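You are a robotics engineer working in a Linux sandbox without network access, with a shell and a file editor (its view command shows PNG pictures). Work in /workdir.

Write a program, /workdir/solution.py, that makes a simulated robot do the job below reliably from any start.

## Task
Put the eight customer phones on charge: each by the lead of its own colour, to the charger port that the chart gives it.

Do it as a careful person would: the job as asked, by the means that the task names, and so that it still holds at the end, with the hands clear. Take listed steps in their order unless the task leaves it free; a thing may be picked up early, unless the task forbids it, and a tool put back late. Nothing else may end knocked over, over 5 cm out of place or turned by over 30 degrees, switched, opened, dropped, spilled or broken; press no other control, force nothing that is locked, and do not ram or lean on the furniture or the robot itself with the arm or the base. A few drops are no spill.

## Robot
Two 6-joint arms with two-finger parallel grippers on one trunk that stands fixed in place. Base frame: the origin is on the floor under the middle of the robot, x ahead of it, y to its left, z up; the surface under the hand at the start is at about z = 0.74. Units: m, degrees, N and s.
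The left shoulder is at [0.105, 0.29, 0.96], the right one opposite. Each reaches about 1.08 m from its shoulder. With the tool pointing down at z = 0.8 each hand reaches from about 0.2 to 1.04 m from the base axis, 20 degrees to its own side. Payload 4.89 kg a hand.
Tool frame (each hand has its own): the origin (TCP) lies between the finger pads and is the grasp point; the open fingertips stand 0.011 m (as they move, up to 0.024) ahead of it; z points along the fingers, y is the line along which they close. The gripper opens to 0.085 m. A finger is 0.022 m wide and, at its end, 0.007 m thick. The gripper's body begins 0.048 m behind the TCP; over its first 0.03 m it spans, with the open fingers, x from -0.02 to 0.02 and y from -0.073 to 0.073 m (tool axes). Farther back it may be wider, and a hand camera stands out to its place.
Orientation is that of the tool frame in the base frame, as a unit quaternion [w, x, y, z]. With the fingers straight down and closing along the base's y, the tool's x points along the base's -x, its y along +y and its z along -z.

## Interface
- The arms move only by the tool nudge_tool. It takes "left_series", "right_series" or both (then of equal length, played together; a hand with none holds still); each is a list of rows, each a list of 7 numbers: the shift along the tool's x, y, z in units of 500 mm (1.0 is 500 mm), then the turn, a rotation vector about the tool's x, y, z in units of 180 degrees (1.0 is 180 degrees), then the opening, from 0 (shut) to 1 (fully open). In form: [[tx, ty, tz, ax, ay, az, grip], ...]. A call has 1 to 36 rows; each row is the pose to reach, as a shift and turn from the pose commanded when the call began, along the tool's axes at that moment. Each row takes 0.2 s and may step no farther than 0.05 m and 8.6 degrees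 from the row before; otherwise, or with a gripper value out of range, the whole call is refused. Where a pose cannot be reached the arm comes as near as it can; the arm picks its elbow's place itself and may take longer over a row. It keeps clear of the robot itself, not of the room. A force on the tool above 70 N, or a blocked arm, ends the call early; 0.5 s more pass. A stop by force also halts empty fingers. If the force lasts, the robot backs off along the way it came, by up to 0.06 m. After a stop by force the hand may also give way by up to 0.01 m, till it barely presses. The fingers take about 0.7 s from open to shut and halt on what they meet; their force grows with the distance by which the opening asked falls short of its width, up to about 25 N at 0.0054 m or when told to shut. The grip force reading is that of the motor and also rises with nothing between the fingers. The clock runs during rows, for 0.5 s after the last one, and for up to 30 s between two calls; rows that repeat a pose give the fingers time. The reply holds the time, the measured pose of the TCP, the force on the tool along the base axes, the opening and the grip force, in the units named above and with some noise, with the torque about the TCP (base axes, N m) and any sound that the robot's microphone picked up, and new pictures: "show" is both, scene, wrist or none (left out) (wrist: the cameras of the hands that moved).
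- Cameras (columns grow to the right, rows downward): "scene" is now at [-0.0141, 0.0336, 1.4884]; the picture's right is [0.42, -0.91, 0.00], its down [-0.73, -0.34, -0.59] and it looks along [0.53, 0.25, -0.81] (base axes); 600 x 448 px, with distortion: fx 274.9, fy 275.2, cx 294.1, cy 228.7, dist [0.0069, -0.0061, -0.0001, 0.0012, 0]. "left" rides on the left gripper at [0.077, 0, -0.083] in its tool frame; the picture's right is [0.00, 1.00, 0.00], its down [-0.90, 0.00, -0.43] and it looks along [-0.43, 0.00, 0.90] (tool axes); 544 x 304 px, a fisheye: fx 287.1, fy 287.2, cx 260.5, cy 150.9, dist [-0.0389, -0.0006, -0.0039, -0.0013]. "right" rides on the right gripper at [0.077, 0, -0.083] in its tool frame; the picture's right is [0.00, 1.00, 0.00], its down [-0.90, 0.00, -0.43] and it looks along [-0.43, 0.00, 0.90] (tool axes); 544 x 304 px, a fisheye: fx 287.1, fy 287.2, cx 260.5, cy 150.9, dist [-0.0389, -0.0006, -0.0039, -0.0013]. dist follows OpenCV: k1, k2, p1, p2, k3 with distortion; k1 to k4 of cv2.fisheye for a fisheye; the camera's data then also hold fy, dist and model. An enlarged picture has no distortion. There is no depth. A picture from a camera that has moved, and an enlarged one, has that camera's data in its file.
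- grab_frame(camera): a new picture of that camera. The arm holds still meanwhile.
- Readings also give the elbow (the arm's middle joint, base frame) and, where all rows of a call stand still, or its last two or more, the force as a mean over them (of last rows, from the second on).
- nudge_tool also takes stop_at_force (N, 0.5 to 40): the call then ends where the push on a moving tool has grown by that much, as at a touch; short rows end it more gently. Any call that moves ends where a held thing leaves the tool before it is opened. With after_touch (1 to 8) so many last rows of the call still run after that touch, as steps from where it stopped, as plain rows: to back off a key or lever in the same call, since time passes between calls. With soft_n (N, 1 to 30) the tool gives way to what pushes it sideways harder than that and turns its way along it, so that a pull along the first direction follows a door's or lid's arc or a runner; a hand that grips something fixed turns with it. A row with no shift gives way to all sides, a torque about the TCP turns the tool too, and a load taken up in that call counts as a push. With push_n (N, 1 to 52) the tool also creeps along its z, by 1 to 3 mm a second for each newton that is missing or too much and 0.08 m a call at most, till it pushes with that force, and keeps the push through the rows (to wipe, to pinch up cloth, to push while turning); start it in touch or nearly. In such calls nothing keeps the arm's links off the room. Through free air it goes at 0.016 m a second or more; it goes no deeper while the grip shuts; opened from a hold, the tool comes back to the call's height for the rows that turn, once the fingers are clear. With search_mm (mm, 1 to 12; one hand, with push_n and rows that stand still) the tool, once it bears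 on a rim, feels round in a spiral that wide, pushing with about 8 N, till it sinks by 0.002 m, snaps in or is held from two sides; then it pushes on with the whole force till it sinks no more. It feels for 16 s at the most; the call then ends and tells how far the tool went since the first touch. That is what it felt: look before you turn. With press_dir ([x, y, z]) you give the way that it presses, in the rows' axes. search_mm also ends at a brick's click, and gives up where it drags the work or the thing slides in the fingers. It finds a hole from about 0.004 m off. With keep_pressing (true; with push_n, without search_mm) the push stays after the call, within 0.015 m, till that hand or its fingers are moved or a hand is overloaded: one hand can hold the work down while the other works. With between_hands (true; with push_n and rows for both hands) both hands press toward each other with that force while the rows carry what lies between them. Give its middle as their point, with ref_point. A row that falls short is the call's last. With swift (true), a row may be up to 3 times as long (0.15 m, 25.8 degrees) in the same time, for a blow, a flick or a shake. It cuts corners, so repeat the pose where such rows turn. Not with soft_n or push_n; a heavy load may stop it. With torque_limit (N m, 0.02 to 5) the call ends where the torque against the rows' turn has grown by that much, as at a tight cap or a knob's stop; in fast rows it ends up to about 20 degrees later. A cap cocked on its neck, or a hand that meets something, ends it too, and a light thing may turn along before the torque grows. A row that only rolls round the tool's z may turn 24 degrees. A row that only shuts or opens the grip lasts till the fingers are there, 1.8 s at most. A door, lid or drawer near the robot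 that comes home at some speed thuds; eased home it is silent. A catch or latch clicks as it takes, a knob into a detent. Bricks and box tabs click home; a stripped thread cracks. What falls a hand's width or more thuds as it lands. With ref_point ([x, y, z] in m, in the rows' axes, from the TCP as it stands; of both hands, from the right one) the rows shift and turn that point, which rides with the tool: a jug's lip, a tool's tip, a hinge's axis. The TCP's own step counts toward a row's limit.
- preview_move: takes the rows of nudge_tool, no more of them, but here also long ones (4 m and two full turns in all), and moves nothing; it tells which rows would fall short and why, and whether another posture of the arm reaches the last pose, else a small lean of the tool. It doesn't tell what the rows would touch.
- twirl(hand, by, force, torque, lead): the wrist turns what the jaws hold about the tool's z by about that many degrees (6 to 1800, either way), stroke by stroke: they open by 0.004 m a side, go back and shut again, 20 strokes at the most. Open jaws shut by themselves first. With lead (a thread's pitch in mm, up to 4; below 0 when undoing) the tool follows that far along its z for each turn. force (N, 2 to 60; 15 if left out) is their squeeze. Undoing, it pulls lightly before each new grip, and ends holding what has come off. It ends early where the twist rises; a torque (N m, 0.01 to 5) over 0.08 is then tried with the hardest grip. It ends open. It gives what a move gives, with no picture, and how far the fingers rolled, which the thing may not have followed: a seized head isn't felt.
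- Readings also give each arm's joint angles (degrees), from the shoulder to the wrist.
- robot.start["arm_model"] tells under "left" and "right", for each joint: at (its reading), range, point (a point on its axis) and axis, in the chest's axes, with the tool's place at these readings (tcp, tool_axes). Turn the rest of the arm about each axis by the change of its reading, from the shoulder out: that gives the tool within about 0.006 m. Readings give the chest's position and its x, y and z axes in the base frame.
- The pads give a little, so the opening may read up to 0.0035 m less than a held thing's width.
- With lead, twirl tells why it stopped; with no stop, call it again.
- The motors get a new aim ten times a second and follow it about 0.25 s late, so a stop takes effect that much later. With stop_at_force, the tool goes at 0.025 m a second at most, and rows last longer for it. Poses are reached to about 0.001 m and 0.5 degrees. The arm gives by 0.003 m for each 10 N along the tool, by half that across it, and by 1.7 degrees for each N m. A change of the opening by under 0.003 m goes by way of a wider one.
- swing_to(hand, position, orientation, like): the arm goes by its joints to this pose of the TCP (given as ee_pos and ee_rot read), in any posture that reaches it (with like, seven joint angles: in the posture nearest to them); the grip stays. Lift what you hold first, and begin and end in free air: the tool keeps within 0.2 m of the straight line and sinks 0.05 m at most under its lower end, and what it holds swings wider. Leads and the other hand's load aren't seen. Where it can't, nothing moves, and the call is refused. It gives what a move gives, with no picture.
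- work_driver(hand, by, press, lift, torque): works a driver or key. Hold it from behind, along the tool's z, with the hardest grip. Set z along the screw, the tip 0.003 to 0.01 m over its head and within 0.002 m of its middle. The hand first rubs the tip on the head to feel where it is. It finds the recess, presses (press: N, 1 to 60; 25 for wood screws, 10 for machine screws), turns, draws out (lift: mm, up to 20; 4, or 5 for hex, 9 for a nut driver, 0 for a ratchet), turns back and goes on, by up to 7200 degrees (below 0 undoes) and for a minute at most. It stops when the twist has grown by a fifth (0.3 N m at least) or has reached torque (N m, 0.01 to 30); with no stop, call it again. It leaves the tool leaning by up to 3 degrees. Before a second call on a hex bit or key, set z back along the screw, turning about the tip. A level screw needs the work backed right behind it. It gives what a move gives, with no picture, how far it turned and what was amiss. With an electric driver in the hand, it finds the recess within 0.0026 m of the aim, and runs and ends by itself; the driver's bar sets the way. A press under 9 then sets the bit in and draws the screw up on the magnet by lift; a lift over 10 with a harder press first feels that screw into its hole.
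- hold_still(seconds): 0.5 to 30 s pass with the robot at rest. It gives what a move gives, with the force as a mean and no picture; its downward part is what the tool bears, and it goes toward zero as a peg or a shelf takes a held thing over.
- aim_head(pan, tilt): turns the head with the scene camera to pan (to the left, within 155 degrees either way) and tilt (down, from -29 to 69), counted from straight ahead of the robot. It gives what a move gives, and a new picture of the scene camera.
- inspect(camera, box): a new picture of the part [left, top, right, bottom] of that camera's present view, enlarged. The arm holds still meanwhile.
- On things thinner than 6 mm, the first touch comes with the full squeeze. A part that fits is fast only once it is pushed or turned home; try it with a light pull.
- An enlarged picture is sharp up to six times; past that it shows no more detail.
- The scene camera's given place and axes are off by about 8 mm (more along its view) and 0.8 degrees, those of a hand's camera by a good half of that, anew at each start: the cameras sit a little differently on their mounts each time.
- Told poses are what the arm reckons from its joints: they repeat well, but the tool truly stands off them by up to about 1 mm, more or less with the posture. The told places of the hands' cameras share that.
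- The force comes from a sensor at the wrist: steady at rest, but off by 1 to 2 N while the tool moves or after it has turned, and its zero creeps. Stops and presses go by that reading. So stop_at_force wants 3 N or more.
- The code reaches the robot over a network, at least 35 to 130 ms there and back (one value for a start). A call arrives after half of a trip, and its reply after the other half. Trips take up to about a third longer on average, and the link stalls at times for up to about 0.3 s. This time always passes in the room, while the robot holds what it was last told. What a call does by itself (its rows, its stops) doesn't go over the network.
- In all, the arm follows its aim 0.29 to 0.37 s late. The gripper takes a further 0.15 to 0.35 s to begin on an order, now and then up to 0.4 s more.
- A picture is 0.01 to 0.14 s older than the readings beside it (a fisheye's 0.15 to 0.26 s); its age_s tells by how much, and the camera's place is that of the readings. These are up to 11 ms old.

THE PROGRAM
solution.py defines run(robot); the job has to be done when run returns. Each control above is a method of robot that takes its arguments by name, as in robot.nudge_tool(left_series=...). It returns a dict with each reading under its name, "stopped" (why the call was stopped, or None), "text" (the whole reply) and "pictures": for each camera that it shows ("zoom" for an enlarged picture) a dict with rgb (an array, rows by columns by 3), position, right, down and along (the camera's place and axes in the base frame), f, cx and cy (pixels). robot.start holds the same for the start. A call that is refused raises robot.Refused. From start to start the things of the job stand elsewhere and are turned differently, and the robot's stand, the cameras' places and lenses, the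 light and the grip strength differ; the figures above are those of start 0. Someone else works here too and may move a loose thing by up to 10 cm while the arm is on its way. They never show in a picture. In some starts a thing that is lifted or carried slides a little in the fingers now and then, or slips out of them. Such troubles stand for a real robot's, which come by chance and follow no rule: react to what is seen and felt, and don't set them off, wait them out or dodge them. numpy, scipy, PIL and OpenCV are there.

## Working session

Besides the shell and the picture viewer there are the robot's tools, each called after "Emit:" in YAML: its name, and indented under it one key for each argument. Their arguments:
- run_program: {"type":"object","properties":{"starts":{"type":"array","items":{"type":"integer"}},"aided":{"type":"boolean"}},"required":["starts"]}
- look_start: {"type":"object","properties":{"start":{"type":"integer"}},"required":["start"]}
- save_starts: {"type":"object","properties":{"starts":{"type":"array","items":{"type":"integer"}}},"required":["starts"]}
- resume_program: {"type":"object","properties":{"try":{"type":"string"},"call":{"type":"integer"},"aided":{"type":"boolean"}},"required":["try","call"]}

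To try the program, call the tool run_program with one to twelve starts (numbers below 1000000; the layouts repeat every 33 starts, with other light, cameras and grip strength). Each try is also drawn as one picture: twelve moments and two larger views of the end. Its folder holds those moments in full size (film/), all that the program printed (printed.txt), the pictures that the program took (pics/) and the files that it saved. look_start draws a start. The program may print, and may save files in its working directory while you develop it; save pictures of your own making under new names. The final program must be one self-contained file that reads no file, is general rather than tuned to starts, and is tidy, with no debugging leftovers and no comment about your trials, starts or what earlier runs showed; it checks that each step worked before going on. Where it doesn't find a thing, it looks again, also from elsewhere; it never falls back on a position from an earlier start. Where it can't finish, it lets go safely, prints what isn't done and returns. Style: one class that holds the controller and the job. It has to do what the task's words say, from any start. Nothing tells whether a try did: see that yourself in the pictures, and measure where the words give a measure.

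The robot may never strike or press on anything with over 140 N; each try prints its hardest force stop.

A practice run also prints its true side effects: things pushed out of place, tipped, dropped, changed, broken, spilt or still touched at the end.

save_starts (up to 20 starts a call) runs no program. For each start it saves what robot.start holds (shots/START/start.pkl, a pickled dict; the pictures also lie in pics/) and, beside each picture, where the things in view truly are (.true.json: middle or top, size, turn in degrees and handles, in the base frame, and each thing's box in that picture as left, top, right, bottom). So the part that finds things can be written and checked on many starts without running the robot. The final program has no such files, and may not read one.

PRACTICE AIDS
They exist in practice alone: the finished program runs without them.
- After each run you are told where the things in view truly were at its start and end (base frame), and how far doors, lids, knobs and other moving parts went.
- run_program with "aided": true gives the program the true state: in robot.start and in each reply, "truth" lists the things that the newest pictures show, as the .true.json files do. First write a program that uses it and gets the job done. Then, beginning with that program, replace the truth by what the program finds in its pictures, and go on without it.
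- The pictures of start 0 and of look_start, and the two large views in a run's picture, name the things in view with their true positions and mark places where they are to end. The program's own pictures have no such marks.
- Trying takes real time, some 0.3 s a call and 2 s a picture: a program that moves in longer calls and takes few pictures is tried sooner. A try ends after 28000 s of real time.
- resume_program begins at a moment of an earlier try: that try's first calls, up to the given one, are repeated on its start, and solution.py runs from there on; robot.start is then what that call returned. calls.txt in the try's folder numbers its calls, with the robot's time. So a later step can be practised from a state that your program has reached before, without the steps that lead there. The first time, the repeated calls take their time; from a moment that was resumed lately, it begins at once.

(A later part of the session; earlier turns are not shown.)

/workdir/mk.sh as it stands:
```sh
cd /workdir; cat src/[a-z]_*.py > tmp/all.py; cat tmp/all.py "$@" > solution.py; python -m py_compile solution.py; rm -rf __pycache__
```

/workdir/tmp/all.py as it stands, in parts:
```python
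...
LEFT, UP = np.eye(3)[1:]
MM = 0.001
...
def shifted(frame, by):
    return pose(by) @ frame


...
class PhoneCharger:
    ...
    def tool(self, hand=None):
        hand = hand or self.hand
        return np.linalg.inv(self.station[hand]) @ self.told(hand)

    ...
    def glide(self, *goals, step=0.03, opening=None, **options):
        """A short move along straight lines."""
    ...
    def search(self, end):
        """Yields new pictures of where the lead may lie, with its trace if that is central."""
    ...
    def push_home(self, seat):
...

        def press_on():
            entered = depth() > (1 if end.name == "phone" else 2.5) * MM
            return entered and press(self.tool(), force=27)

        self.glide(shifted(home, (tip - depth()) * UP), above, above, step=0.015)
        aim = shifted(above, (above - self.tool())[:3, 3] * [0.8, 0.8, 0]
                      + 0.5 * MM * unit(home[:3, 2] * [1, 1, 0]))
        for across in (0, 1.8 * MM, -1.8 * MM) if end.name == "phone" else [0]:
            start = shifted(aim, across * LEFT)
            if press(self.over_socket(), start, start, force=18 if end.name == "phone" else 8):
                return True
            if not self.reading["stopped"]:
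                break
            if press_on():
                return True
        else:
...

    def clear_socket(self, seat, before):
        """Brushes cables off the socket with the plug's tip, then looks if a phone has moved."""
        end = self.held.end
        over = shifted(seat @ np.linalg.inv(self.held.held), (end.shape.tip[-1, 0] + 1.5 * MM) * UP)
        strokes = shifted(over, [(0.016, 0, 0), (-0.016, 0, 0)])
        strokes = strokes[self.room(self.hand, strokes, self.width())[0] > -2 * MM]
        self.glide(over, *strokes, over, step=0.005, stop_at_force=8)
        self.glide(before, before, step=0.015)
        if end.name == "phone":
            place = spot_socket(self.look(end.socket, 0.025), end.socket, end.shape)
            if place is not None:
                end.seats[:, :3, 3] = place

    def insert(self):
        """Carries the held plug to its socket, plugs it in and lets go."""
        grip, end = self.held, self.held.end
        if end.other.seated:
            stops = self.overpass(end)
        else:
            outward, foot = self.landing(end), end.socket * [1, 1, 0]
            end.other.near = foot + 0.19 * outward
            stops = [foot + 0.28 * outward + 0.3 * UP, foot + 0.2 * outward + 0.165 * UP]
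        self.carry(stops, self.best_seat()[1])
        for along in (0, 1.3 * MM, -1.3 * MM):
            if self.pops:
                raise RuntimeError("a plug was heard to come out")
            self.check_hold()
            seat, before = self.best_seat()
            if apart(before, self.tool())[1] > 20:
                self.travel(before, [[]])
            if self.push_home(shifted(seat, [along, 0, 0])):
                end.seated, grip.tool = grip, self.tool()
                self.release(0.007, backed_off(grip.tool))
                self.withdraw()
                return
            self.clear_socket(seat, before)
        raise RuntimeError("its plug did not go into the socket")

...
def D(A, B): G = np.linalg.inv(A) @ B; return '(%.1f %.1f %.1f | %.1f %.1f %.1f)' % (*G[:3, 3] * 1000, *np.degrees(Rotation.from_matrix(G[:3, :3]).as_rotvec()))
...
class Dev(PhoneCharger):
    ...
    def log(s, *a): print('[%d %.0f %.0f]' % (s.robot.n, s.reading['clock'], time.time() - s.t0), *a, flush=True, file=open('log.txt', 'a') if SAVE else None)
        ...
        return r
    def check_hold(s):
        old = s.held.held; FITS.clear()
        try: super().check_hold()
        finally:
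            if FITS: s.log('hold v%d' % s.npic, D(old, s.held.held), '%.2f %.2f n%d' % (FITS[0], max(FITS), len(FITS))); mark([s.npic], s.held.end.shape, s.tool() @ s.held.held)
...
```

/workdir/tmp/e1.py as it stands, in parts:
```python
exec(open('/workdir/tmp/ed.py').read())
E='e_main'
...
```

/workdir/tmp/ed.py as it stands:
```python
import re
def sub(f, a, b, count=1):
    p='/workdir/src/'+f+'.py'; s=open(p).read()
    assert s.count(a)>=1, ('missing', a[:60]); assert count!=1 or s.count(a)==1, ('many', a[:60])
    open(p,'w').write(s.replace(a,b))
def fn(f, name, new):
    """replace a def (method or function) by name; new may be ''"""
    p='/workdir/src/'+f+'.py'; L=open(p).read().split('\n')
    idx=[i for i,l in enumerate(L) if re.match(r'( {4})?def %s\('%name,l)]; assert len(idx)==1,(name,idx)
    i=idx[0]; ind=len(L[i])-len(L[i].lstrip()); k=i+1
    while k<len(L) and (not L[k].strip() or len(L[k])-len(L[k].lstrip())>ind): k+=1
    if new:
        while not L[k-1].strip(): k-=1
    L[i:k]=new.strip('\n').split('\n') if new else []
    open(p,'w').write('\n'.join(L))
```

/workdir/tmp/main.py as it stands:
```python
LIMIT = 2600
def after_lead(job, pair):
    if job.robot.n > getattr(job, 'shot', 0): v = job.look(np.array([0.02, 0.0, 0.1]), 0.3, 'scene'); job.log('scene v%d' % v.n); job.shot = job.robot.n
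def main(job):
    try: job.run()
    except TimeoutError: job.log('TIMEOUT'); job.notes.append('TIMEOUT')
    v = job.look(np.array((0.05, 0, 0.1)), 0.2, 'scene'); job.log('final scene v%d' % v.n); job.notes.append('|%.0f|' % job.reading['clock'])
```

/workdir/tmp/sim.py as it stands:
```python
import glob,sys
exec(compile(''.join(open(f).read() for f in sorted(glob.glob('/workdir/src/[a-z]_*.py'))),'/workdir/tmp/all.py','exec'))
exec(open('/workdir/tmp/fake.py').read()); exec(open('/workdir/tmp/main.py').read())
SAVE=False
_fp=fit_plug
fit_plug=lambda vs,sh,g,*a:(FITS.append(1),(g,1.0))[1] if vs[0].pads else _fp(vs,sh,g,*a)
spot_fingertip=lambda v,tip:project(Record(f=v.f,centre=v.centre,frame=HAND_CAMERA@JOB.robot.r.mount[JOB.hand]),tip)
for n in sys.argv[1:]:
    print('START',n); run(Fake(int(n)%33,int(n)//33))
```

View /workdir/tmp/a.png

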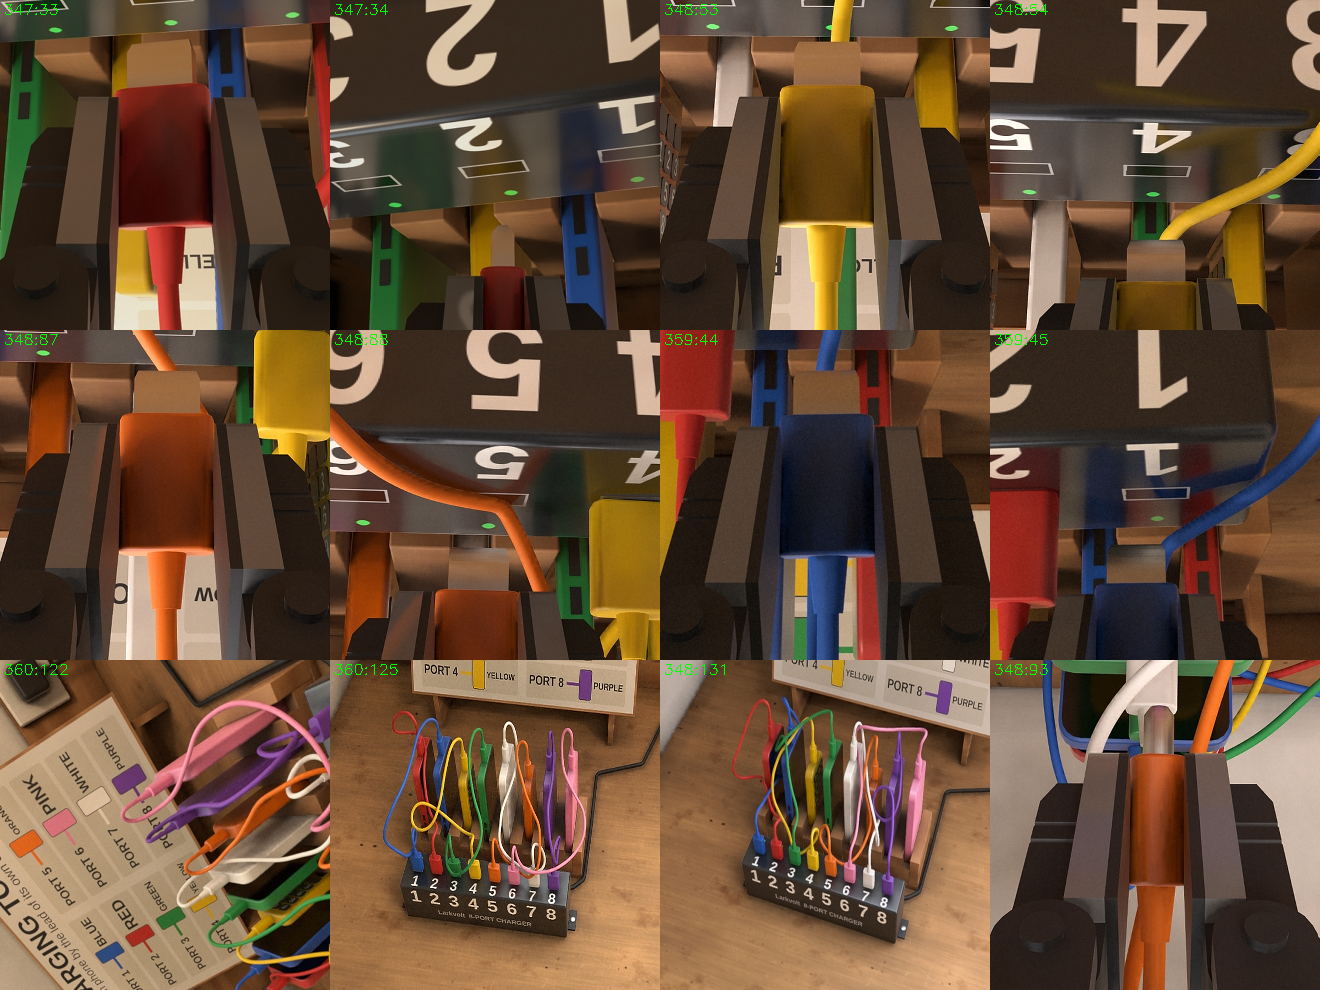

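```bash
cd /workdir; cat > tmp/c7.py <<'EOF'
import re,glob,sys,numpy as np
R={0:[],1:[]}
for r in sorted(sum([glob.glob('/workdir/runs/%s_*'%a) for a in sys.argv[1:]],[])):
    z=[]
    for l in open(r+'/log.txt'):
        if '=====' in l: col=l.split()[-1]
        if 'GRIP' in l and 'direct' in l: e=l.split()[4]
        if ' mv ' in l: z.append(float(re.search(r'\((\S+) (\S+) (\S+)',l).group(3))); f=re.search(r'F (\[.*?\])',l).group(1)
        if 'PUSH True' in l:
            d=float(re.search(r'\((\S+)',l).group(1)); R[e=='phone'].append(d)
            if d<-0.95: print(r[-3:],col,e,d,'last dz %.1f'%(z[-2]-z[-1]),f)
for k in R: print(k,len(R[k]),np.percentile(R[k],[0,2,5,10,25,50,75,90,100]).round(1))
EOF
python tmp/c7.py 023 026
```

```text
246 purple phone -1.4 last dz 7.6 [-1.8 -0.6  1.6]
268 purple phone -1.5 last dz 8.4 [-1.1 -0.1  1.9]
272 white phone -3.1 last dz 5.9 [-0.9 -0.4 -2.6]
272 pink phone -1.1 last dz 8.7 [-1.5  0.2  2.1]
285 blue phone -3.8 last dz 5.8 [-0.1 -0.4 -2.2]
285 green phone -4.2 last dz 4.8 [ 0.3 -0.6 -2. ]
285 white phone -4.2 last dz 4.8 [ 0.2  0.  -2.2]
287 green phone -2.2 last dz 0.4 [-1.9 -0.1  4.4]
287 orange phone -1.8 last dz 0.9 [-1.  -0.1  4.5]
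287 purple phone -1.3 last dz 8.8 [-1.6 -0.2  2.2]
287 pink phone -3.6 last dz 6.2 [ 0.  -0.1 -2.7]
288 blue charger -3.2 last dz 9.6 [-0.5  0.   0.9]
288 orange phone -1.0 last dz 10.9 [-1.  -0.3  1.5]
291 orange phone -1.0 last dz 10.9 [ 0.3 -0.1  1.4]
291 pink phone -1.6 last dz 8.1 [-0.2 -0.3  2.7]
292 blue phone -1.6 last dz 8.3 [-1.6  0.1  2.2]
292 purple phone -1.8 last dz 8.3 [ 0.4 -0.2 17.4]
t16 pink phone -1.6 last dz 7.2 [-2.8  1.  17.9]
331 orange phone -1.5 last dz 10.3 [-3.2 -0.3 15.1]
331 purple phone -1.0 last dz 8.7 [ 1.8  1.3 16.9]
331 pink phone -1.1 last dz 8.3 [ 1.1  0.9 15.3]
346 red phone -3.1 last dz 6.1 [ 0.1 -1.  -1.8]
347 blue phone -1.3 last dz 7.7 [-0.2 -0.4  2.3]
348 blue phone -3.8 last dz 2.5 [ 0.  -0.3 -0.5]
348 yellow charger -1.0 last dz 3.9 [1.7 0.3 0. ]
348 white phone -3.3 last dz 5.7 [ 1.2 -0.1 -2.4]
348 orange phone -4.5 last dz 4.8 [-0.3 -0.3  3. ]
348 purple phone -1.0 last dz 8.2 [-0.2  0.7  1.7]
356 purple phone -1.6 last dz 7.1 [ 0.1 -0.6  1.3]
360 blue charger -1.8 last dz 2.6 [ 1.4 -0.1  2.9]
361 purple phone -1.8 last dz 8.0 [-0.7  0.4  1.6]
362 orange phone -2.0 last dz 10.2 [-1.1  0.3  1.8]
0 194 [-3.2 -0.5  0.   0.2  0.4  0.8  1.5  2.2  3.3]
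1 192 [-4.5 -3.8 -2.1 -1.5 -0.6 -0.2  0.   0.2  1.3]
```

```bash
cd /workdir; for s in 348 356 360 361 362 350; do n=$(grep -n "PUSH True calls [46]" runs/026_start$s/log.txt | cut -d: -f1); for k in $n; do z=$(sed -n "$((k-1))p" runs/026_start$s/log.txt | grep -o '([-0-9.]* [-0-9.]* [0-9]*' | awk '{print $3}'); if [ $z -gt 130 ]; then echo "== $s"; sed -n "$((k-5)),${k}p" runs/026_start$s/log.txt | sed -e 's/^\[\([0-9]*\) [0-9 ]*\] */\1 /' -e 's/stopped in row \([0-9]*\).*/S\1/' -e 's/  */ /g' | cut -c1-120; fi; done; done
```

```text
== 348
135 hold v47 (-0.2 0.0 -0.0 | -1.4 0.2 -0.5) 0.98 0.99 n3
136 mv l 5 (90.7 84.4 179.6 | 1 -42 0) err [-1.1 -0.4 -0.3] F [ 0.1 0.3 -0.1] w 8.5 
137 mv l 15 (94.0 84.9 177.3 | 0 -42 0) err [ 0.7 -0.2 14. ] F [0.8 0.8 2.2] w 8.5 S14
138 mv l 15 (92.8 87.0 177.1 | 1 -42 -0) err [-0.5 0.1 13.8] F [-0.3 -0.1 2.2] w 8.5 S13
139 mv l 17 (93.8 83.4 174.6 | 0 -41 1) err [ 0.5 0.1 11.3] F [ 0. -0.3 -0.5] w 8.5 heard: snap S16
139 PUSH True calls 4 (-3.8 -1.9 -1.1 | -0.2 -0.5 0.2)
== 356
89 hold v38 (-0.3 -0.3 0.1 | 4.7 -0.5 -0.0) 0.85 0.85 n3
90 mv l 5 (124.1 106.5 176.4 | 139 -42 -1) err [ 0.1 -0.3 0.8] F [-1.5 -1.6 4.3] w 10.7 
91 mv l 15 (123.6 107.1 175.2 | 139 -42 -0) err [ 0.1 -0.3 16.2] F [-1.5 -0.6 5.2] w 11.3 S12
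92 mv l 15 (123.3 109.1 173.1 | 139 -42 -1) err [-0.2 -0.1 14.1] F [0.5 1. 3.4] w 10.7 S11
93 mv l 17 (124.7 105.8 166.7 | 140 -43 -1) err [1.2 0.2 7.7] F [-0.3 -0.2 1.3] w 10.7 heard: snap S17
93 PUSH True calls 4 (-0.3 0.9 0.7 | 0.1 0.7 0.3)
== 360
84 hold v36 (-0.3 -0.2 0.2 | 4.0 -1.0 -0.1) 0.89 0.89 n3
85 mv l 5 (124.1 106.1 176.3 | 139 -43 -2) err [-0.1 -0. 0.7] F [-1.8 5.5 1. ] w 10.8 
86 mv l 14 (124.1 105.9 175.4 | 139 -43 -2) err [ 0.3 -0.6 16.5] F [-1.1 -0.8 6. ] w 10.8 S10
87 mv l 15 (124.6 108.3 172.5 | 139 -43 -1) err [ 0.8 0. 13.6] F [-0.3 -0.3 2.4] w 10.8 S12
88 mv l 17 (124.0 104.7 166.6 | 139 -42 -1) err [0.2 0. 7.7] F [-0.2 1. 2.2] w 10.8 heard: snap S17
88 PUSH True calls 4 (-0.0 0.0 1.6 | -0.2 -0.2 0.5)
== 361
276 hold v80 (0.2 0.0 0.1 | -5.5 -0.5 -0.4) 0.78 0.79 n25
277 mv l 5 (94.0 -31.7 176.9 | 40 -58 -0) err [ 0.2 -1. -0.2] F [-0.7 -1.3 -0.1] w 10.9 
278 mv l 15 (93.9 -29.8 174.5 | 41 -59 0) err [-0.2 -0.2 14.1] F [-0.1 0.1 2.7] w 10.9 S13
279 mv l 15 (93.8 -27.7 174.9 | 41 -59 -1) err [-0.3 0.1 14.5] F [0. 0.1 1.4] w 10.9 S13
280 mv l 16 (93.8 -30.6 168.5 | 40 -59 1) err [-0.3 0.8 8.1] F [-0.5 0.5 2. ] w 10.9 heard: snap S16
280 PUSH True calls 4 (-0.6 -0.1 -0.1 | 0.2 0.1 -0.2)
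== 362
265 hold v79 (-0.4 0.0 -0.2 | -0.9 -0.9 0.0) 0.92 0.92 n1
266 mv l 5 (110.6 -1.5 175.3 | 92 -43 -0) err [ 0. -0.1 -0.1] F [-4.7 -4.1 0.5] w 12.7 
267 mv l 14 (111.1 -0.7 172.8 | 92 -43 -0) err [ 0.6 0.2 14.1] F [1.6 0. 1.4] w 12.7 S12
268 mv l 15 (110.4 0.4 172.6 | 92 -43 -0) err [-0.1 -0.5 13.9] F [-0.4 -0.4 2.3] w 12.7 S13
269 mv l 17 (110.8 -1.9 166.4 | 92 -42 0) err [0.3 0.8 7.7] F [0.8 0.8 0.5] w 12.7 heard: snap S17
269 PUSH True calls 4 (-0.0 0.3 0.7 | 0.3 -0.5 -0.1)
== 350
379 mv l 15 (94.1 -132.4 169.9 | 44 -76 -1) err [-0.5 0. 13.9] F [0.7 0.5 2. ] w 10.9 S13
380 mv l 15 (94.2 -130.4 170.0 | 39 -75 3) err [-0.4 0.2 14. ] F [-1.6 -0.5 3.8] w 10.9 S13
381 mv l 16 (95.0 -134.3 169.9 | 41 -75 1) err [ 0.4 -0.1 13.9] F [-0.4 0.3 2.3] w 10.9 S14
382 mv l 3 (95.0 -132.5 170.1 | 39 -74 4) err [ 0.4 -0.1 -1. ] F [-0.5 -0.6 -0.7] w 10.9 
383 mv l 3 (91.6 -132.9 162.7 | 41 -78 1) err [-3. -0.5 -8.4] F [-0.4 -0.3 0.7] w 10.9 the left tool went since the firs
383 PUSH True calls 6 (-0.3 -2.0 -0.8 | 0.2 1.7 2.3)
```

```bash
cd /workdir; cat > tmp/e2.py <<'EOF'
exec(open('/workdir/tmp/ed.py').read())
E='e_main'
sub(E,'for across in (0, 1.8 * MM, -1.8 * MM) if','for across in (0, -1.8 * MM, 1.8 * MM) if')
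sub(E,'''    def clear_socket(self, seat, before):
''','''    def press_flush(self, seat):
        """Presses a plug that has snapped in right down, if its body may still stand off."""
        gap = (self.tool() @ self.held.held - seat)[2, 3]
        if gap > 0.4 * MM:
            beyond = shifted(self.tool(), -(gap + 0.012) * UP)
            self.glide(beyond, beyond, step=0.0016, stop_at_force=32)
            self.glide(self.tool())

    def clear_socket(self, seat, before):
''')
sub(E,'''                end.seated, grip.tool = grip, self.tool()
''','''                self.press_flush(seat)
                end.seated, grip.tool = grip, self.tool()
''')
sub('z_dev','''    def check_hold(s):
''','''    def press_flush(s, seat):
        n = s.robot.n; a = D(seat, s.tool() @ s.held.held); super().press_flush(seat)
        if s.robot.n > n: s.log('FLUSH', s.held.end.colour, s.held.end.name, a, D(seat, s.tool() @ s.held.held))
    def check_hold(s):
''')
EOF
python tmp/e2.py; sh mk.sh tmp/main.py; timeout 500 python tmp/sim.py 8 > tmp/o.txt; tail -1 tmp/o.txt | cut -c1-300; grep -c Traceback tmp/o.txt; cp -r src tmp/src_v13
```

```text
[435 748 84] END seated 16 pics 127 real 84 lay:reph lay:grph lay:orph lay:piph |748|
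0
```

Emit:
run_program:
  starts: [360,287,367,369,371,378,382,384,385,387,390,391]

```text
start 360: the program ran to its end; ended at 2320 s after 1527 calls; force stops 0; side effects: none; picture: runs/027_start360/film.png
truly, at the start (base frame, m): red lead middle [0.752, 0.443, 0.742]; red charger plug middle [0.725, 0.345, 0.744], turned -4.0 degrees; red phone plug middle [0.763, 0.343, 0.744], turned 87.0 degrees; blue lead middle [0.646, 0.531, 0.742]; blue charger plug middle [0.621, 0.433, 0.744], turned -1.0 degrees; blue phone plug middle [0.659, 0.433, 0.744], turned 90.0 degrees; yellow lead middle [0.566, 0.53, 0.744]; yellow charger plug middle [0.552, 0.43, 0.744], turned 3.0 degrees; yellow phone plug middle [0.59, 0.431, 0.745], turned -15.0 degrees; green lead middle [0.515, 0.534, 0.742]; green charger plug middle [0.455, 0.453, 0.744], turned -25.0 degrees; green phone plug middle [0.49, 0.437, 0.744], turned 71.0 degrees; white lead middle [0.533, -0.113, 0.743]; white charger plug middle [0.48, -0.027, 0.745], turned 20.0 degrees; white phone plug middle [0.516, -0.014, 0.744], turned 137.0 degrees; orange lead middle [0.478, -0.013, 0.742]
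truly, at the end (base frame, m): red lead middle [0.624, 0.315, 0.877]; red charger plug middle [0.528, 0.281, 0.814], turned -89.0 degrees; red phone plug middle [0.638, 0.323, 0.893], turned 93.0 degrees; blue lead middle [0.482, 0.294, 0.776]; blue charger plug middle [0.527, 0.309, 0.814], turned -90.0 degrees; blue phone plug middle [0.488, 0.236, 0.746], turned 149.0 degrees; yellow lead middle [0.625, 0.207, 0.882]; yellow charger plug middle [0.529, 0.218, 0.814], turned -90.0 degrees; yellow phone plug middle [0.638, 0.255, 0.873], turned -18.0 degrees; green lead middle [0.558, 0.264, 0.901]; green charger plug middle [0.528, 0.249, 0.814], turned -90.0 degrees; green phone plug middle [0.638, 0.221, 0.893], turned 93.0 degrees; white lead middle [0.578, 0.15, 0.869]; white charger plug middle [0.529, 0.129, 0.814], turned 90.0 degrees; white phone plug middle [0.638, 0.187, 0.897], turned -94.0 degrees; orange lead middle [0.567, 0.167, 0.869]
ue lead to the phone
END seated 15 pics 660 real 3985 lay:blph UNPLUG:blch T:no_free_way_for UNPLUG:blch T:no_free_way_for UNPLUG:blch T:no_free_way_for UNPLUG:blch T:no_free_way_for UNPLUG:blch T:no_free_way_for UNPLUG:blch T:no_free_way_for UNPLUG:blch T:no_free_way_for UNPLUG:blch T:no_free_way_for UNPLUG:blch T:no_free_way_for UNPLUG:blch T:no_free_way_for UNPLUG:blch T:no_free_way_for UNPLUG:blch T:no_free_way_for UNPLUG:blch T:no_free_way_for UNPLUG:blch T:no_free_way_for UNPLUG:blch T:no_free_way_for UNPLUG:blch T:no_free_way_for UNPLUG:blch T:no_free_way_for UNPLUG:blch T:no_free_way_for UNPLUG:blch T:no_free_way_for UNPLUG:blch T:no_free_way_for UNPLUG:blch T:no_free_way_for UNPLUG:blch T:no_free_way_for UNPLUG:blch T:no_free_way_for UNPLUG:blch T:no_free_way_for UNPLUG:blch T:no_free_way_for UNPLUG:blch T:no_free_way_for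 UNPLUG:blch T:no_free_way_for UNPLUG:blch T:no_free_way_for UNPLUG:blch T:no_free_way_for UNPLUG:blch T:no_free_way_for UNPLUG:blch T:no_free_way_for UNPLUG:blch T:no_free_way_for UNPLUG:blch T:no_free_way_for UNPLUG:blch T:no_free_way_for UNPLUG:blch T:no_free_way_for UNPLUG:blch T:no_free_way_for UNPLUG:blch T:no_free_way_for UNPLUG:blch T:no_free_way_for UNPLUG:blch T:no_free_way_for UNPLUG:blch T:no_free_way_for UNPLUG:blch T:no_free_way_for UNPLUG:blch T:no_free_way_for UNPLUG:blch T:no_free_way_for UNPLUG:blch T:no_free_way_for UNPLUG:blch T:no_free_way_for UNPLUG:blch T:no_free_way_for UNPLUG:blch T:no_free_way_for UNPLUG:blch T:no_free_way_for UNPLUG:blch T:no_free_way_for UNPLUG:blch T:no_free_way_for UNPLUG:blch T:no_free_way_for UNPLUG:blch T:no_free_way_for UNPLUG:blch T:no_free_way_for UNPLUG:blch T:no_free_way_for UNPLUG:blch T:no_free_way_for UNPLUG:blch T:no_free_way_for UNPLUG:blch T:no_free_way_for UNPLUG:blch T:no_free_way_for UNPLUG:blch T:no_free_way_for UNPLUG:blch T:no_free_way_for UNPLUG:blch T:no_free_way_for UNPLUG:blch T:no_free_way_for UNPLUG:blch T:no_free_way_for UNPLUG:blch T:no_free_way_for UNPLUG:blch T:no_free_way_for UNPLUG:blch T:no_free_way_for UNPLUG:blch T:no_free_way_for UNPLUG:blch T:no_free_way_for UNPLUG:blch T:no_free_way_for UNPLUG:blch T:no_free_way_for UNPLUG:blch T:no_free_way_for UNPLUG:blch T:no_free_way_for UNPLUG:blch T:no_free_way_for UNPLUG:blch T:no_free_way_for UNPLUG:blch T:no_free_way_for UNPLUG:blch T:no_free_way_for UNPLUG:blch T:no_free_way_for UNPLUG:blch T:no_free_way_for UNPLUG:blch T:no_free_way_for UNPLUG:blch T:no_free_way_for UNPLUG:blch T:no_free_way_for |2320|

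start 287: the program ran to its end; ended at 809 s after 417 calls; force stops 0; side effects: none; picture: runs/027_start287/film.png
truly, at the start (base frame, m): red lead middle [0.851, 0.593, 0.742]; red charger plug middle [0.855, 0.492, 0.744], turned 13.0 degrees; red phone plug middle [0.892, 0.501, 0.744], turned 105.0 degrees; blue lead middle [0.755, 0.694, 0.748]; blue charger plug middle [0.713, 0.612, 0.744], turned -12.0 degrees; blue phone plug middle [0.751, 0.604, 0.744], turned 138.0 degrees; yellow lead middle [0.765, 0.638, 0.742]; yellow charger plug middle [0.727, 0.544, 0.744], turned -11.0 degrees; yellow phone plug middle [0.764, 0.535, 0.745], turned -100.0 degrees; green lead middle [0.536, 0.553, 0.742]; green charger plug middle [0.466, 0.479, 0.744], turned -32.0 degrees; green phone plug middle [0.499, 0.459, 0.744], turned 61.0 degrees; white lead middle [0.619, 0.012, 0.743]; white charger plug middle [0.577, 0.102, 0.744], turned 16.0 degrees; white phone plug middle [0.604, 0.111, 0.745], turned -71.0 degrees; orange lead middle [0.651, 0.075, 0.742]
truly, at the end (base frame, m): red lead middle [0.706, 0.483, 0.857]; red charger plug middle [0.628, 0.429, 0.814], turned -91.0 degrees; red phone plug middle [0.738, 0.474, 0.893], turned 90.0 degrees; blue lead middle [0.689, 0.475, 0.872]; blue charger plug middle [0.628, 0.459, 0.813], turned -90.0 degrees; blue phone plug middle [0.738, 0.439, 0.897], turned -90.0 degrees; yellow lead middle [0.691, 0.401, 0.848]; yellow charger plug middle [0.628, 0.369, 0.814], turned -91.0 degrees; yellow phone plug middle [0.738, 0.406, 0.873], turned 19.0 degrees; green lead middle [0.671, 0.397, 0.879]; green charger plug middle [0.628, 0.399, 0.813], turned -88.0 degrees; green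 phone plug middle [0.738, 0.372, 0.893], turned 91.0 degrees; white lead middle [0.676, 0.304, 0.859]; white charger plug middle [0.628, 0.279, 0.814], turned 91.0 degrees; white phone plug middle [0.738, 0.337, 0.897], turned -93.0 degrees; orange lead middle [0.708, 0.311, 0.871]
All eight phones are on charge.
END seated 16 pics 118 real 1645 lay:puph |809|

start 367: the program ran to its end; ended at 990 s after 487 calls; force stops 0; side effects: none; picture: runs/027_start367/film.png
truly, at the start (base frame, m): red lead middle [0.714, 0.609, 0.742]; red charger plug middle [0.72, 0.508, 0.744], turned 15.0 degrees; red phone plug middle [0.757, 0.518, 0.744], turned 111.0 degrees; blue lead middle [0.681, 0.52, 0.742]; blue charger plug middle [0.712, 0.428, 0.744], turned 19.0 degrees; blue phone plug middle [0.747, 0.441, 0.744], turned 149.0 degrees; yellow lead middle [0.575, 0.641, 0.742]; yellow charger plug middle [0.541, 0.563, 0.744], turned -29.0 degrees; yellow phone plug middle [0.573, 0.543, 0.745], turned -48.0 degrees; green lead middle [0.454, 0.626, 0.742]; green charger plug middle [0.424, 0.53, 0.744], turned -7.0 degrees; green phone plug middle [0.461, 0.526, 0.744], turned 86.0 degrees; white lead middle [0.441, -0.025, 0.742]; white charger plug middle [0.46, 0.074, 0.744], turned -22.0 degrees; white phone plug middle [0.495, 0.06, 0.744], turned 25.0 degrees; orange lead middle [0.504, 0.119, 0.742]
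truly, at the end (base frame, m): red lead middle [0.579, 0.42, 0.858]; red charger plug middle [0.529, 0.38, 0.814], turned -90.0 degrees; red phone plug middle [0.639, 0.423, 0.893], turned 92.0 degrees; blue lead middle [0.571, 0.393, 0.872]; blue charger plug middle [0.528, 0.409, 0.813], turned -91.0 degrees; blue phone plug middle [0.636, 0.389, 0.898], turned -90.0 degrees; yellow lead middle [0.555, 0.363, 0.861]; yellow charger plug middle [0.528, 0.319, 0.814], turned 90.0 degrees; yellow phone plug middle [0.638, 0.355, 0.873], turned -15.0 degrees; green lead middle [0.549, 0.318, 0.894]; green charger plug middle [0.528, 0.349, 0.814], turned -90.0 degrees; green phone plug middle [0.637, 0.321, 0.893], turned 92.0 degrees; white lead middle [0.573, 0.25, 0.861]; white charger plug middle [0.528, 0.229, 0.814], turned 89.0 degrees; white phone plug middle [0.637, 0.287, 0.897], turned -93.0 degrees; orange lead middle [0.577, 0.265, 0.857]
The yellow lead: the arm did not arrive (stopped in row 7 (left hand): the held thing left the tool; the commanded pose is now the measured one).
The yellow lead: it has shifted in the fingers.
The pink lead: the arm did not arrive (stopped in row 14 (left hand): the held thing left the tool; the commanded pose is now the measured one).
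The pink lead: the arm did not arrive (stopped in row 7 (left hand): the held thing left the tool; the commanded pose is now the measured one).
Trouble: the arm did not arrive (stopped in row 9 (left hand): the arm was blocked (arm near the robot's body); the commanded pose is now the measured one).
All eight phones are on charge.
END seated 16 pics 125 real 2057 T:the_arm_did_not MISS:yech MISS:yech T:it_has_shifted_in T:the_arm_did_not T:the_arm_did_not T:the_arm_did_not |989|

start 369: the program ran to its end; ended at 1041 s after 530 calls; force stops 0; side effects: none; picture: runs/027_start369/film.png
truly, at the start (base frame, m): red lead middle [0.84, 0.556, 0.743]; red charger plug middle [0.869, 0.464, 0.745], turned 31.0 degrees; red phone plug middle [0.905, 0.474, 0.744], turned 131.0 degrees; blue lead middle [0.863, 0.452, 0.742]; blue phone plug middle [0.889, 0.355, 0.744], turned 90.0 degrees; yellow lead middle [0.752, 0.52, 0.742]; yellow charger plug middle [0.757, 0.419, 0.744], turned 14.0 degrees; yellow phone plug middle [0.794, 0.426, 0.745], turned -29.0 degrees; green lead middle [0.484, 0.493, 0.742]; green charger plug middle [0.5, 0.393, 0.744], turned 20.0 degrees; green phone plug middle [0.535, 0.406, 0.744], turned 113.0 degrees; white lead middle [0.56, -0.016, 0.742]; white charger plug middle [0.497, 0.063, 0.744], turned 28.0 degrees; white phone plug middle [0.53, 0.08, 0.744], turned 110.0 degrees; orange lead middle [0.672, -0.077, 0.742]; orange charger plug middle [0.638, 0.018, 0.744], turned 8.0 degrees
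truly, at the end (base frame, m): red lead middle [0.717, 0.374, 0.88]; red charger plug middle [0.629, 0.33, 0.814], turned -90.0 degrees; red phone plug middle [0.738, 0.373, 0.893], turned 89.0 degrees; blue lead middle [0.665, 0.339, 0.868]; blue charger plug middle [0.628, 0.359, 0.814], turned -89.0 degrees; blue phone plug middle [0.738, 0.339, 0.897], turned 92.0 degrees; yellow lead middle [0.658, 0.306, 0.869]; yellow charger plug middle [0.629, 0.269, 0.814], turned -90.0 degrees; yellow phone plug middle [0.738, 0.305, 0.873], turned 44.0 degrees; green lead middle [0.673, 0.315, 0.875]; green charger plug middle [0.628, 0.299, 0.814], turned -89.0 degrees; green phone plug middle [0.739, 0.271, 0.893], turned 91.0 degrees; white lead middle [0.673, 0.196, 0.863]; white charger plug middle [0.629, 0.179, 0.814], turned 89.0 degrees; white phone plug middle [0.738, 0.235, 0.897], turned -92.0 degrees; orange lead middle [0.685, 0.189, 0.868]
The red lead: it has shifted in the fingers.
The yellow lead: the arm did not arrive (stopped in row 12 (left hand): the held thing left the tool; the commanded pose is now the measured one).
All eight phones are on charge.
END seated 16 pics 143 real 2129 T:it_has_shifted_in lay:reph lay:reph lay:reph lay:blph lay:blph T:the_arm_did_not MISS:grch lay:puph lay:puph |1040|

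start 371: the program ran to its end; ended at 898 s after 456 calls; force stops 0; side effects: none; picture: runs/027_start371/film.png
truly, at the start (base frame, m): red lead middle [0.898, 0.594, 0.742]; red charger plug middle [0.895, 0.493, 0.744], turned 9.0 degrees; red phone plug middle [0.932, 0.499, 0.744], turned 101.0 degrees; blue lead middle [0.837, 0.483, 0.742]; blue phone plug middle [0.9, 0.407, 0.744], turned 127.0 degrees; yellow lead middle [0.758, 0.61, 0.742]; yellow charger plug middle [0.702, 0.526, 0.744], turned -23.0 degrees; yellow phone plug middle [0.737, 0.51, 0.745], turned -65.0 degrees; green lead middle [0.575, 0.535, 0.742]; green charger plug middle [0.553, 0.436, 0.744], turned -1.0 degrees; green phone plug middle [0.591, 0.435, 0.744], turned 92.0 degrees; white lead middle [0.572, 0.116, 0.742]; white charger plug middle [0.549, 0.214, 0.744], turned 3.0 degrees; white phone plug middle [0.587, 0.215, 0.744], turned 85.0 degrees; orange lead middle [0.722, 0.017, 0.743]; orange charger plug middle [0.709, 0.117, 0.744], turned -2.0 degrees
truly, at the end (base frame, m): red lead middle [0.736, 0.431, 0.866]; red charger plug middle [0.678, 0.379, 0.814], turned -89.0 degrees; red phone plug middle [0.788, 0.423, 0.893], turned 91.0 degrees; blue lead middle [0.721, 0.394, 0.869]; blue charger plug middle [0.678, 0.409, 0.813], turned -90.0 degrees; blue phone plug middle [0.788, 0.389, 0.897], turned -87.0 degrees; yellow lead middle [0.71, 0.361, 0.867]; yellow charger plug middle [0.679, 0.319, 0.814], turned -90.0 degrees; yellow phone plug middle [0.788, 0.355, 0.873], turned 49.0 degrees; green lead middle [0.73, 0.304, 0.869]; green charger plug middle [0.678, 0.349, 0.813], turned -90.0 degrees; green phone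 plug middle [0.788, 0.321, 0.893], turned -90.0 degrees; white lead middle [0.726, 0.254, 0.87]; white charger plug middle [0.679, 0.228, 0.814], turned 89.0 degrees; white phone plug middle [0.788, 0.287, 0.897], turned -92.0 degrees; orange lead middle [0.756, 0.283, 0.888]
All eight phones are on charge.
END seated 16 pics 123 real 1777 lay:reph lay:reph lay:blph RIDER:grch |898|

start 378: the program ran to its end; ended at 863 s after 440 calls; force stops 0; side effects: none; picture: runs/027_start378/film.png
truly, at the start (base frame, m): red lead middle [0.778, 0.583, 0.742]; red charger plug middle [0.727, 0.497, 0.745], turned -20.0 degrees; red phone plug middle [0.762, 0.484, 0.744], turned 80.0 degrees; blue lead middle [0.685, 0.48, 0.743]; blue charger plug middle [0.73, 0.424, 0.744], turned 1.0 degrees; blue phone plug middle [0.768, 0.425, 0.744], turned 142.0 degrees; yellow lead middle [0.601, 0.518, 0.742]; yellow charger plug middle [0.635, 0.423, 0.744], turned 30.0 degrees; yellow phone plug middle [0.669, 0.441, 0.745], turned -57.0 degrees; green lead middle [0.453, 0.541, 0.742]; green charger plug middle [0.448, 0.44, 0.744], turned 9.0 degrees; green phone plug middle [0.486, 0.446, 0.744], turned 102.0 degrees; white lead middle [0.433, -0.006, 0.742]; white charger plug middle [0.402, 0.09, 0.744], turned 7.0 degrees; white phone plug middle [0.439, 0.095, 0.744], turned 89.0 degrees; orange lead middle [0.546, -0.065, 0.743]
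truly, at the end (base frame, m): red lead middle [0.623, 0.365, 0.87]; red charger plug middle [0.528, 0.329, 0.814], turned -90.0 degrees; red phone plug middle [0.638, 0.373, 0.893], turned 93.0 degrees; blue lead middle [0.593, 0.36, 0.871]; blue charger plug middle [0.528, 0.359, 0.813], turned -90.0 degrees; blue phone plug middle [0.638, 0.339, 0.897], turned 91.0 degrees; yellow lead middle [0.594, 0.282, 0.871]; yellow charger plug middle [0.528, 0.269, 0.814], turned 90.0 degrees; yellow phone plug middle [0.638, 0.305, 0.873], turned -110.0 degrees; green lead middle [0.56, 0.292, 0.883]; green charger plug middle [0.528, 0.299, 0.814], turned -90.0 degrees; green phone plug middle [0.638, 0.271, 0.893], turned 90.0 degrees; white lead middle [0.608, 0.231, 0.865]; white charger plug middle [0.529, 0.178, 0.814], turned -90.0 degrees; white phone plug middle [0.638, 0.237, 0.897], turned -91.0 degrees; orange lead middle [0.608, 0.238, 0.886]
All eight phones are on charge.
END seated 16 pics 117 real 1636 lay:whph lay:orph |863|

start 382: the program ran to its end; ended at 879 s after 452 calls; force stops 0; side effects: none; picture: runs/027_start382/film.png
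truly, at the start (base frame, m): red lead middle [0.87, 0.503, 0.742]; red charger plug middle [0.837, 0.407, 0.744], turned -8.0 degrees; red phone plug middle [0.875, 0.402, 0.744], turned 84.0 degrees; blue lead middle [0.74, 0.552, 0.742]; blue charger plug middle [0.709, 0.469, 0.744], turned -4.0 degrees; blue phone plug middle [0.747, 0.467, 0.744], turned 125.0 degrees; yellow lead middle [0.681, 0.475, 0.742]; yellow charger plug middle [0.698, 0.39, 0.744], turned -4.0 degrees; yellow phone plug middle [0.736, 0.387, 0.745], turned 179.0 degrees; green lead middle [0.547, 0.373, 0.742]; green charger plug middle [0.523, 0.275, 0.744], turned -3.0 degrees; green phone plug middle [0.561, 0.273, 0.744], turned 91.0 degrees; white lead middle [0.501, 0.041, 0.742]; white charger plug middle [0.479, 0.14, 0.744], turned 2.0 degrees; white phone plug middle [0.517, 0.141, 0.744], turned 83.0 degrees; orange lead middle [0.656, -0.083, 0.742]
truly, at the end (base frame, m): red lead middle [0.695, 0.33, 0.862]; red charger plug middle [0.628, 0.279, 0.814], turned -90.0 degrees; red phone plug middle [0.738, 0.323, 0.893], turned 91.0 degrees; blue lead middle [0.664, 0.308, 0.864]; blue charger plug middle [0.628, 0.309, 0.814], turned -89.0 degrees; blue phone plug middle [0.738, 0.289, 0.897], turned 92.0 degrees; yellow lead middle [0.692, 0.273, 0.884]; yellow charger plug middle [0.629, 0.219, 0.814], turned -90.0 degrees; yellow phone plug middle [0.738, 0.254, 0.873], turned -7.0 degrees; green lead middle [0.676, 0.242, 0.871]; green charger plug middle [0.628, 0.249, 0.813], turned -90.0 degrees; green phone plug middle [0.738, 0.221, 0.893], turned -89.0 degrees; white lead middle [0.677, 0.152, 0.865]; white charger plug middle [0.629, 0.129, 0.814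], turned 90.0 degrees; white phone plug middle [0.738, 0.187, 0.897], turned -93.0 degrees; orange lead middle [0.705, 0.188, 0.885]
All eight phones are on charge.
END seated 16 pics 129 real 1749 lay:grph lay:grph lay:grph |879|

start 384: the program ran to its end; ended at 779 s after 414 calls; force stops 0; side effects: none; picture: runs/027_start384/film.png
truly, at the start (base frame, m): red lead middle [0.798, 0.646, 0.742]; red charger plug middle [0.721, 0.581, 0.744], turned -39.0 degrees; red phone plug middle [0.751, 0.557, 0.744], turned 105.0 degrees; blue lead middle [0.691, 0.569, 0.742]; blue charger plug middle [0.724, 0.502, 0.744], turned -6.0 degrees; blue phone plug middle [0.762, 0.498, 0.744], turned 156.0 degrees; yellow lead middle [0.57, 0.667, 0.742]; yellow charger plug middle [0.53, 0.574, 0.744], turned -12.0 degrees; yellow phone plug middle [0.566, 0.564, 0.745], turned -55.0 degrees; green lead middle [0.405, 0.631, 0.742]; green charger plug middle [0.398, 0.53, 0.744], turned 7.0 degrees; green phone plug middle [0.436, 0.535, 0.744], turned 100.0 degrees; white lead middle [0.406, 0.112, 0.742]; white charger plug middle [0.451, 0.202, 0.744], turned -38.0 degrees; white phone plug middle [0.481, 0.179, 0.744], turned 44.0 degrees; orange lead middle [0.662, 0.075, 0.743]
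truly, at the end (base frame, m): red lead middle [0.601, 0.484, 0.86]; red charger plug middle [0.529, 0.431, 0.814], turned -90.0 degrees; red phone plug middle [0.638, 0.473, 0.893], turned 92.0 degrees; blue lead middle [0.613, 0.46, 0.893]; blue charger plug middle [0.528, 0.459, 0.814], turned -90.0 degrees; blue phone plug middle [0.638, 0.439, 0.897], turned 88.0 degrees; yellow lead middle [0.595, 0.419, 0.877]; yellow charger plug middle [0.528, 0.369, 0.815], turned -90.0 degrees; yellow phone plug middle [0.638, 0.404, 0.873], turned -2.0 degrees; green lead middle [0.565, 0.399, 0.888]; green charger plug middle [0.528, 0.399, 0.815], turned -90.0 degrees; green phone plug middle [0.638, 0.371, 0.893], turned 89.0 degrees; white lead middle [0.592, 0.291, 0.892]; white charger plug middle [0.528, 0.279, 0.814], turned 89.0 degrees; white phone plug middle [0.638, 0.337, 0.897], turned 92.0 degrees; orange lead middle [0.592, 0.285, 0.871]
All eight phones are on charge.
END seated 16 pics 118 real 1610 MISS:grch |779|

start 385: the program ran to its end; ended at 1087 s after 550 calls; force stops 0; side effects: none; picture: runs/027_start385/film.png
truly, at the start (base frame, m): red lead middle [0.807, 0.411, 0.746]; red charger plug middle [0.841, 0.318, 0.744], turned 29.0 degrees; red phone plug middle [0.874, 0.337, 0.744], turned -168.0 degrees; blue lead middle [0.851, 0.475, 0.742]; blue charger plug middle [0.785, 0.398, 0.744], turned -30.0 degrees; blue phone plug middle [0.818, 0.38, 0.744], turned 63.0 degrees; yellow lead middle [0.626, 0.48, 0.742]; yellow charger plug middle [0.606, 0.381, 0.744], turned 0.0 degrees; yellow phone plug middle [0.644, 0.379, 0.745], turned -43.0 degrees; green lead middle [0.553, 0.442, 0.742];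 green charger plug middle [0.501, 0.355, 0.744], turned -20.0 degrees; green phone plug middle [0.537, 0.342, 0.744], turned 73.0 degrees; white lead middle [0.59, -0.14, 0.743]; white charger plug middle [0.559, -0.044, 0.744], turned 7.0 degrees; white phone plug middle [0.597, -0.04, 0.745], turned -83.0 degrees; orange lead middle [0.596, -0.019, 0.742]
truly, at the end (base frame, m): red lead middle [0.702, 0.3, 0.88]; red charger plug middle [0.628, 0.279, 0.814], turned -90.0 degrees; red phone plug middle [0.738, 0.325, 0.893], turned -94.0 degrees; blue lead middle [0.723, 0.308, 0.885]; blue charger plug middle [0.628, 0.309, 0.814], turned -91.0 degrees; blue phone plug middle [0.738, 0.288, 0.897], turned -91.0 degrees; yellow lead middle [0.702, 0.268, 0.885]; yellow charger plug middle [0.629, 0.22, 0.814], turned -90.0 degrees; yellow phone plug middle [0.738, 0.254, 0.873], turned -14.0 degrees; green lead middle [0.678, 0.233, 0.871]; green charger plug middle [0.628, 0.249, 0.814], turned -90.0 degrees; green phone plug middle [0.739, 0.222, 0.894], turned -88.0 degrees; white lead middle [0.684, 0.186, 0.878]; white charger plug middle [0.629, 0.129, 0.814], turned 90.0 degrees; white phone plug middle [0.738, 0.187, 0.897], turned -92.0 degrees; orange lead middle [0.664, 0.182, 0.877]
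The pink lead: the fingers did not close on it.
All eight phones are on charge.
END seated 16 pics 149 real 2149 lay:blph lay:whph lay:puph CABLE:pich T:the_fingers_did_not CABLE:pich lay:pica lay:piph |1087|

start 387: the program ran to its end; ended at 879 s after 431 calls; force stops 0; side effects: none; picture: runs/027_start387/film.png
truly, at the start (base frame, m): red lead middle [0.839, 0.372, 0.748]; blue lead middle [0.856, 0.446, 0.742]; blue charger plug middle [0.822, 0.351, 0.744], turned -9.0 degrees; blue phone plug middle [0.859, 0.345, 0.744], turned 28.0 degrees; yellow lead middle [0.668, 0.529, 0.742]; yellow charger plug middle [0.64, 0.432, 0.744], turned -3.0 degrees; yellow phone plug middle [0.677, 0.429, 0.745], turned -135.0 degrees; green lead middle [0.51, 0.368, 0.742]; green charger plug middle [0.53, 0.269, 0.744], turned 23.0 degrees; green phone plug middle [0.565, 0.284, 0.744], turned 116.0 degrees; white lead middle [0.618, -0.027, 0.742]; white charger plug middle [0.553, 0.05, 0.744], turned 29.0 degrees; white phone plug middle [0.586, 0.069, 0.744], turned 111.0 degrees; orange lead middle [0.702, -0.061, 0.742]; orange charger plug middle [0.648, 0.024, 0.744], turned 21.0 degrees; orange phone plug middle [0.683, 0.039, 0.745], turned 3.0 degrees
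truly, at the end (base frame, m): red lead middle [0.688, 0.33, 0.871]; red charger plug middle [0.628, 0.279, 0.813], turned -89.0 degrees; red phone plug middle [0.738, 0.323, 0.893], turned 92.0 degrees; blue lead middle [0.704, 0.35, 0.898]; blue charger plug middle [0.628, 0.309, 0.813], turned -91.0 degrees; blue phone plug middle [0.738, 0.289, 0.897], turned -94.0 degrees; yellow lead middle [0.723, 0.247, 0.865]; yellow charger plug middle [0.628, 0.219, 0.814], turned -88.0 degrees; yellow phone plug middle [0.738, 0.255, 0.873], turned 11.0 degrees; green lead middle [0.679, 0.218, 0.862]; green charger plug middle [0.628, 0.249, 0.813], turned -88.0 degrees; green phone plug middle [0.738, 0.221, 0.893], turned -88.0 degrees; white lead middle [0.675, 0.149, 0.86]; white charger plug middle [0.628, 0.128, 0.814], turned 89.0 degrees; white phone plug middle [0.738, 0.187, 0.897], turned -94.0 degrees; orange lead middle [0.658, 0.17, 0.877]
All eight phones are on charge.
END seated 16 pics 121 real 1652 lay:reph lay:reph lay:reph lay:blph |879|

start 390: the program ran to its end; ended at 831 s after 427 calls; force stops 0; side effects: none; picture: runs/027_start390/film.png
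truly, at the start (base frame, m): red lead middle [0.82, 0.531, 0.743]; red charger plug middle [0.814, 0.43, 0.744], turned 6.0 degrees; red phone plug middle [0.846, 0.436, 0.744], turned 36.0 degrees; blue lead middle [0.781, 0.536, 0.743]; blue charger plug middle [0.735, 0.447, 0.744], turned -19.0 degrees; blue phone plug middle [0.764, 0.439, 0.744], turned -109.0 degrees; yellow lead middle [0.671, 0.541, 0.742]; yellow charger plug middle [0.631, 0.448, 0.744], turned -13.0 degrees; yellow phone plug middle [0.668, 0.439, 0.745], turned -55.0 degrees; green lead middle [0.482, 0.56, 0.742]; green charger plug middle [0.458, 0.462, 0.744], turned -3.0 degrees; green phone plug middle [0.496, 0.461, 0.744], turned 90.0 degrees; white lead middle [0.437, 0.054, 0.742]; white charger plug middle [0.399, 0.148, 0.744], turned 11.0 degrees; white phone plug middle [0.436, 0.155, 0.744], turned 93.0 degrees; orange lead middle [0.572, -0.05, 0.742]
truly, at the end (base frame, m): red lead middle [0.675, 0.364, 0.876]; red charger plug middle [0.578, 0.33, 0.814], turned -91.0 degrees; red phone plug middle [0.688, 0.373, 0.893], turned 92.0 degrees; blue lead middle [0.673, 0.327, 0.882]; blue charger plug middle [0.578, 0.359, 0.814], turned 90.0 degrees; blue phone plug middle [0.688, 0.34, 0.897], turned 89.0 degrees; yellow lead middle [0.66, 0.304, 0.882]; yellow charger plug middle [0.578, 0.269, 0.814], turned -90.0 degrees; yellow phone plug middle [0.688, 0.303, 0.875], turned 71.0 degrees; green lead middle [0.601, 0.277, 0.877]; green charger plug middle [0.578, 0.299, 0.813], turned -90.0 degrees; green phone plug middle [0.688, 0.271, 0.893], turned 92.0 degrees; white lead middle [0.628, 0.21, 0.859]; white charger plug middle [0.578, 0.179, 0.814],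 turned 90.0 degrees; white phone plug middle [0.688, 0.237, 0.897], turned -91.0 degrees; orange lead middle [0.66, 0.219, 0.884]
All eight phones are on charge.
END seated 16 pics 126 real 1625 |831|

start 391: the program ran to its end; ended at 1265 s after 614 calls; force stops 0; side effects: none; picture: runs/027_start391/film.png
truly, at the start (base frame, m): red lead middle [0.877, 0.494, 0.742]; red charger plug middle [0.868, 0.394, 0.744], turned 6.0 degrees; red phone plug middle [0.906, 0.398, 0.744], turned 98.0 degrees; blue lead middle [0.839, 0.388, 0.745]; yellow lead middle [0.749, 0.492, 0.742]; yellow charger plug middle [0.732, 0.392, 0.744], turned 1.0 degrees; yellow phone plug middle [0.77, 0.392, 0.745], turned -41.0 degrees; green lead middle [0.544, 0.461, 0.742]; green charger plug middle [0.496, 0.372, 0.744], turned -18.0 degrees; green phone plug middle [0.532, 0.361, 0.744], turned 76.0 degrees; white lead middle [0.519, 0.011, 0.742]; white charger plug middle [0.454, 0.088, 0.744], turned 30.0 degrees; white phone plug middle [0.487, 0.106, 0.744], turned 112.0 degrees; orange lead middle [0.696, -0.125, 0.742]; orange charger plug middle [0.664, -0.029, 0.744], turned 8.0 degrees; orange phone plug middle [0.701, -0.023, 0.745], turned -11.0 degrees
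truly, at the end (base frame, m): red lead middle [0.703, 0.274, 0.869]; red charger plug middle [0.628, 0.279, 0.814], turned -89.0 degrees; red phone plug middle [0.738, 0.321, 0.893], turned 91.0 degrees; blue lead middle [0.682, 0.283, 0.86]; blue charger plug middle [0.628, 0.309, 0.814], turned -90.0 degrees; blue phone plug middle [0.738, 0.289, 0.897], turned -89.0 degrees; yellow lead middle [0.7, 0.273, 0.878]; yellow charger plug middle [0.628, 0.219, 0.814], turned -89.0 degrees; yellow phone plug middle [0.738, 0.255, 0.873], turned 43.0 degrees; green lead middle [0.675, 0.225, 0.87]; green charger plug middle [0.628, 0.249, 0.813], turned -90.0 degrees; green phone plug middle [0.738, 0.22, 0.893], turned -87.0 degrees; white lead middle [0.677, 0.154, 0.864]; white charger plug middle [0.628, 0.128, 0.814], turned 89.0 degrees; white phone plug middle [0.738, 0.187, 0.897], turned -93.0 degrees; orange lead middle [0.706, 0.187, 0.886]
The red lead: the fingers did not close on it.
The red lead: it slipped out of the fingers.
The blue lead: it has shifted in the fingers.
The blue lead: the fingers did not get down beside it.
The blue lead: the fingers did not get down beside it.
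The blue lead: the fingers did not close on it.
All eight phones are on charge.
END seated 16 pics 173 real 2424 T:the_fingers_did_not lay:reph T:it_slipped_out_of lay:reph lay:reph lay:reph lay:reph lay:blph MISS:blph T:it_has_shifted_in lay:blph T:the_fingers_did_not T:the_fingers_did_not T:the_fingers_did_not |1265|
```

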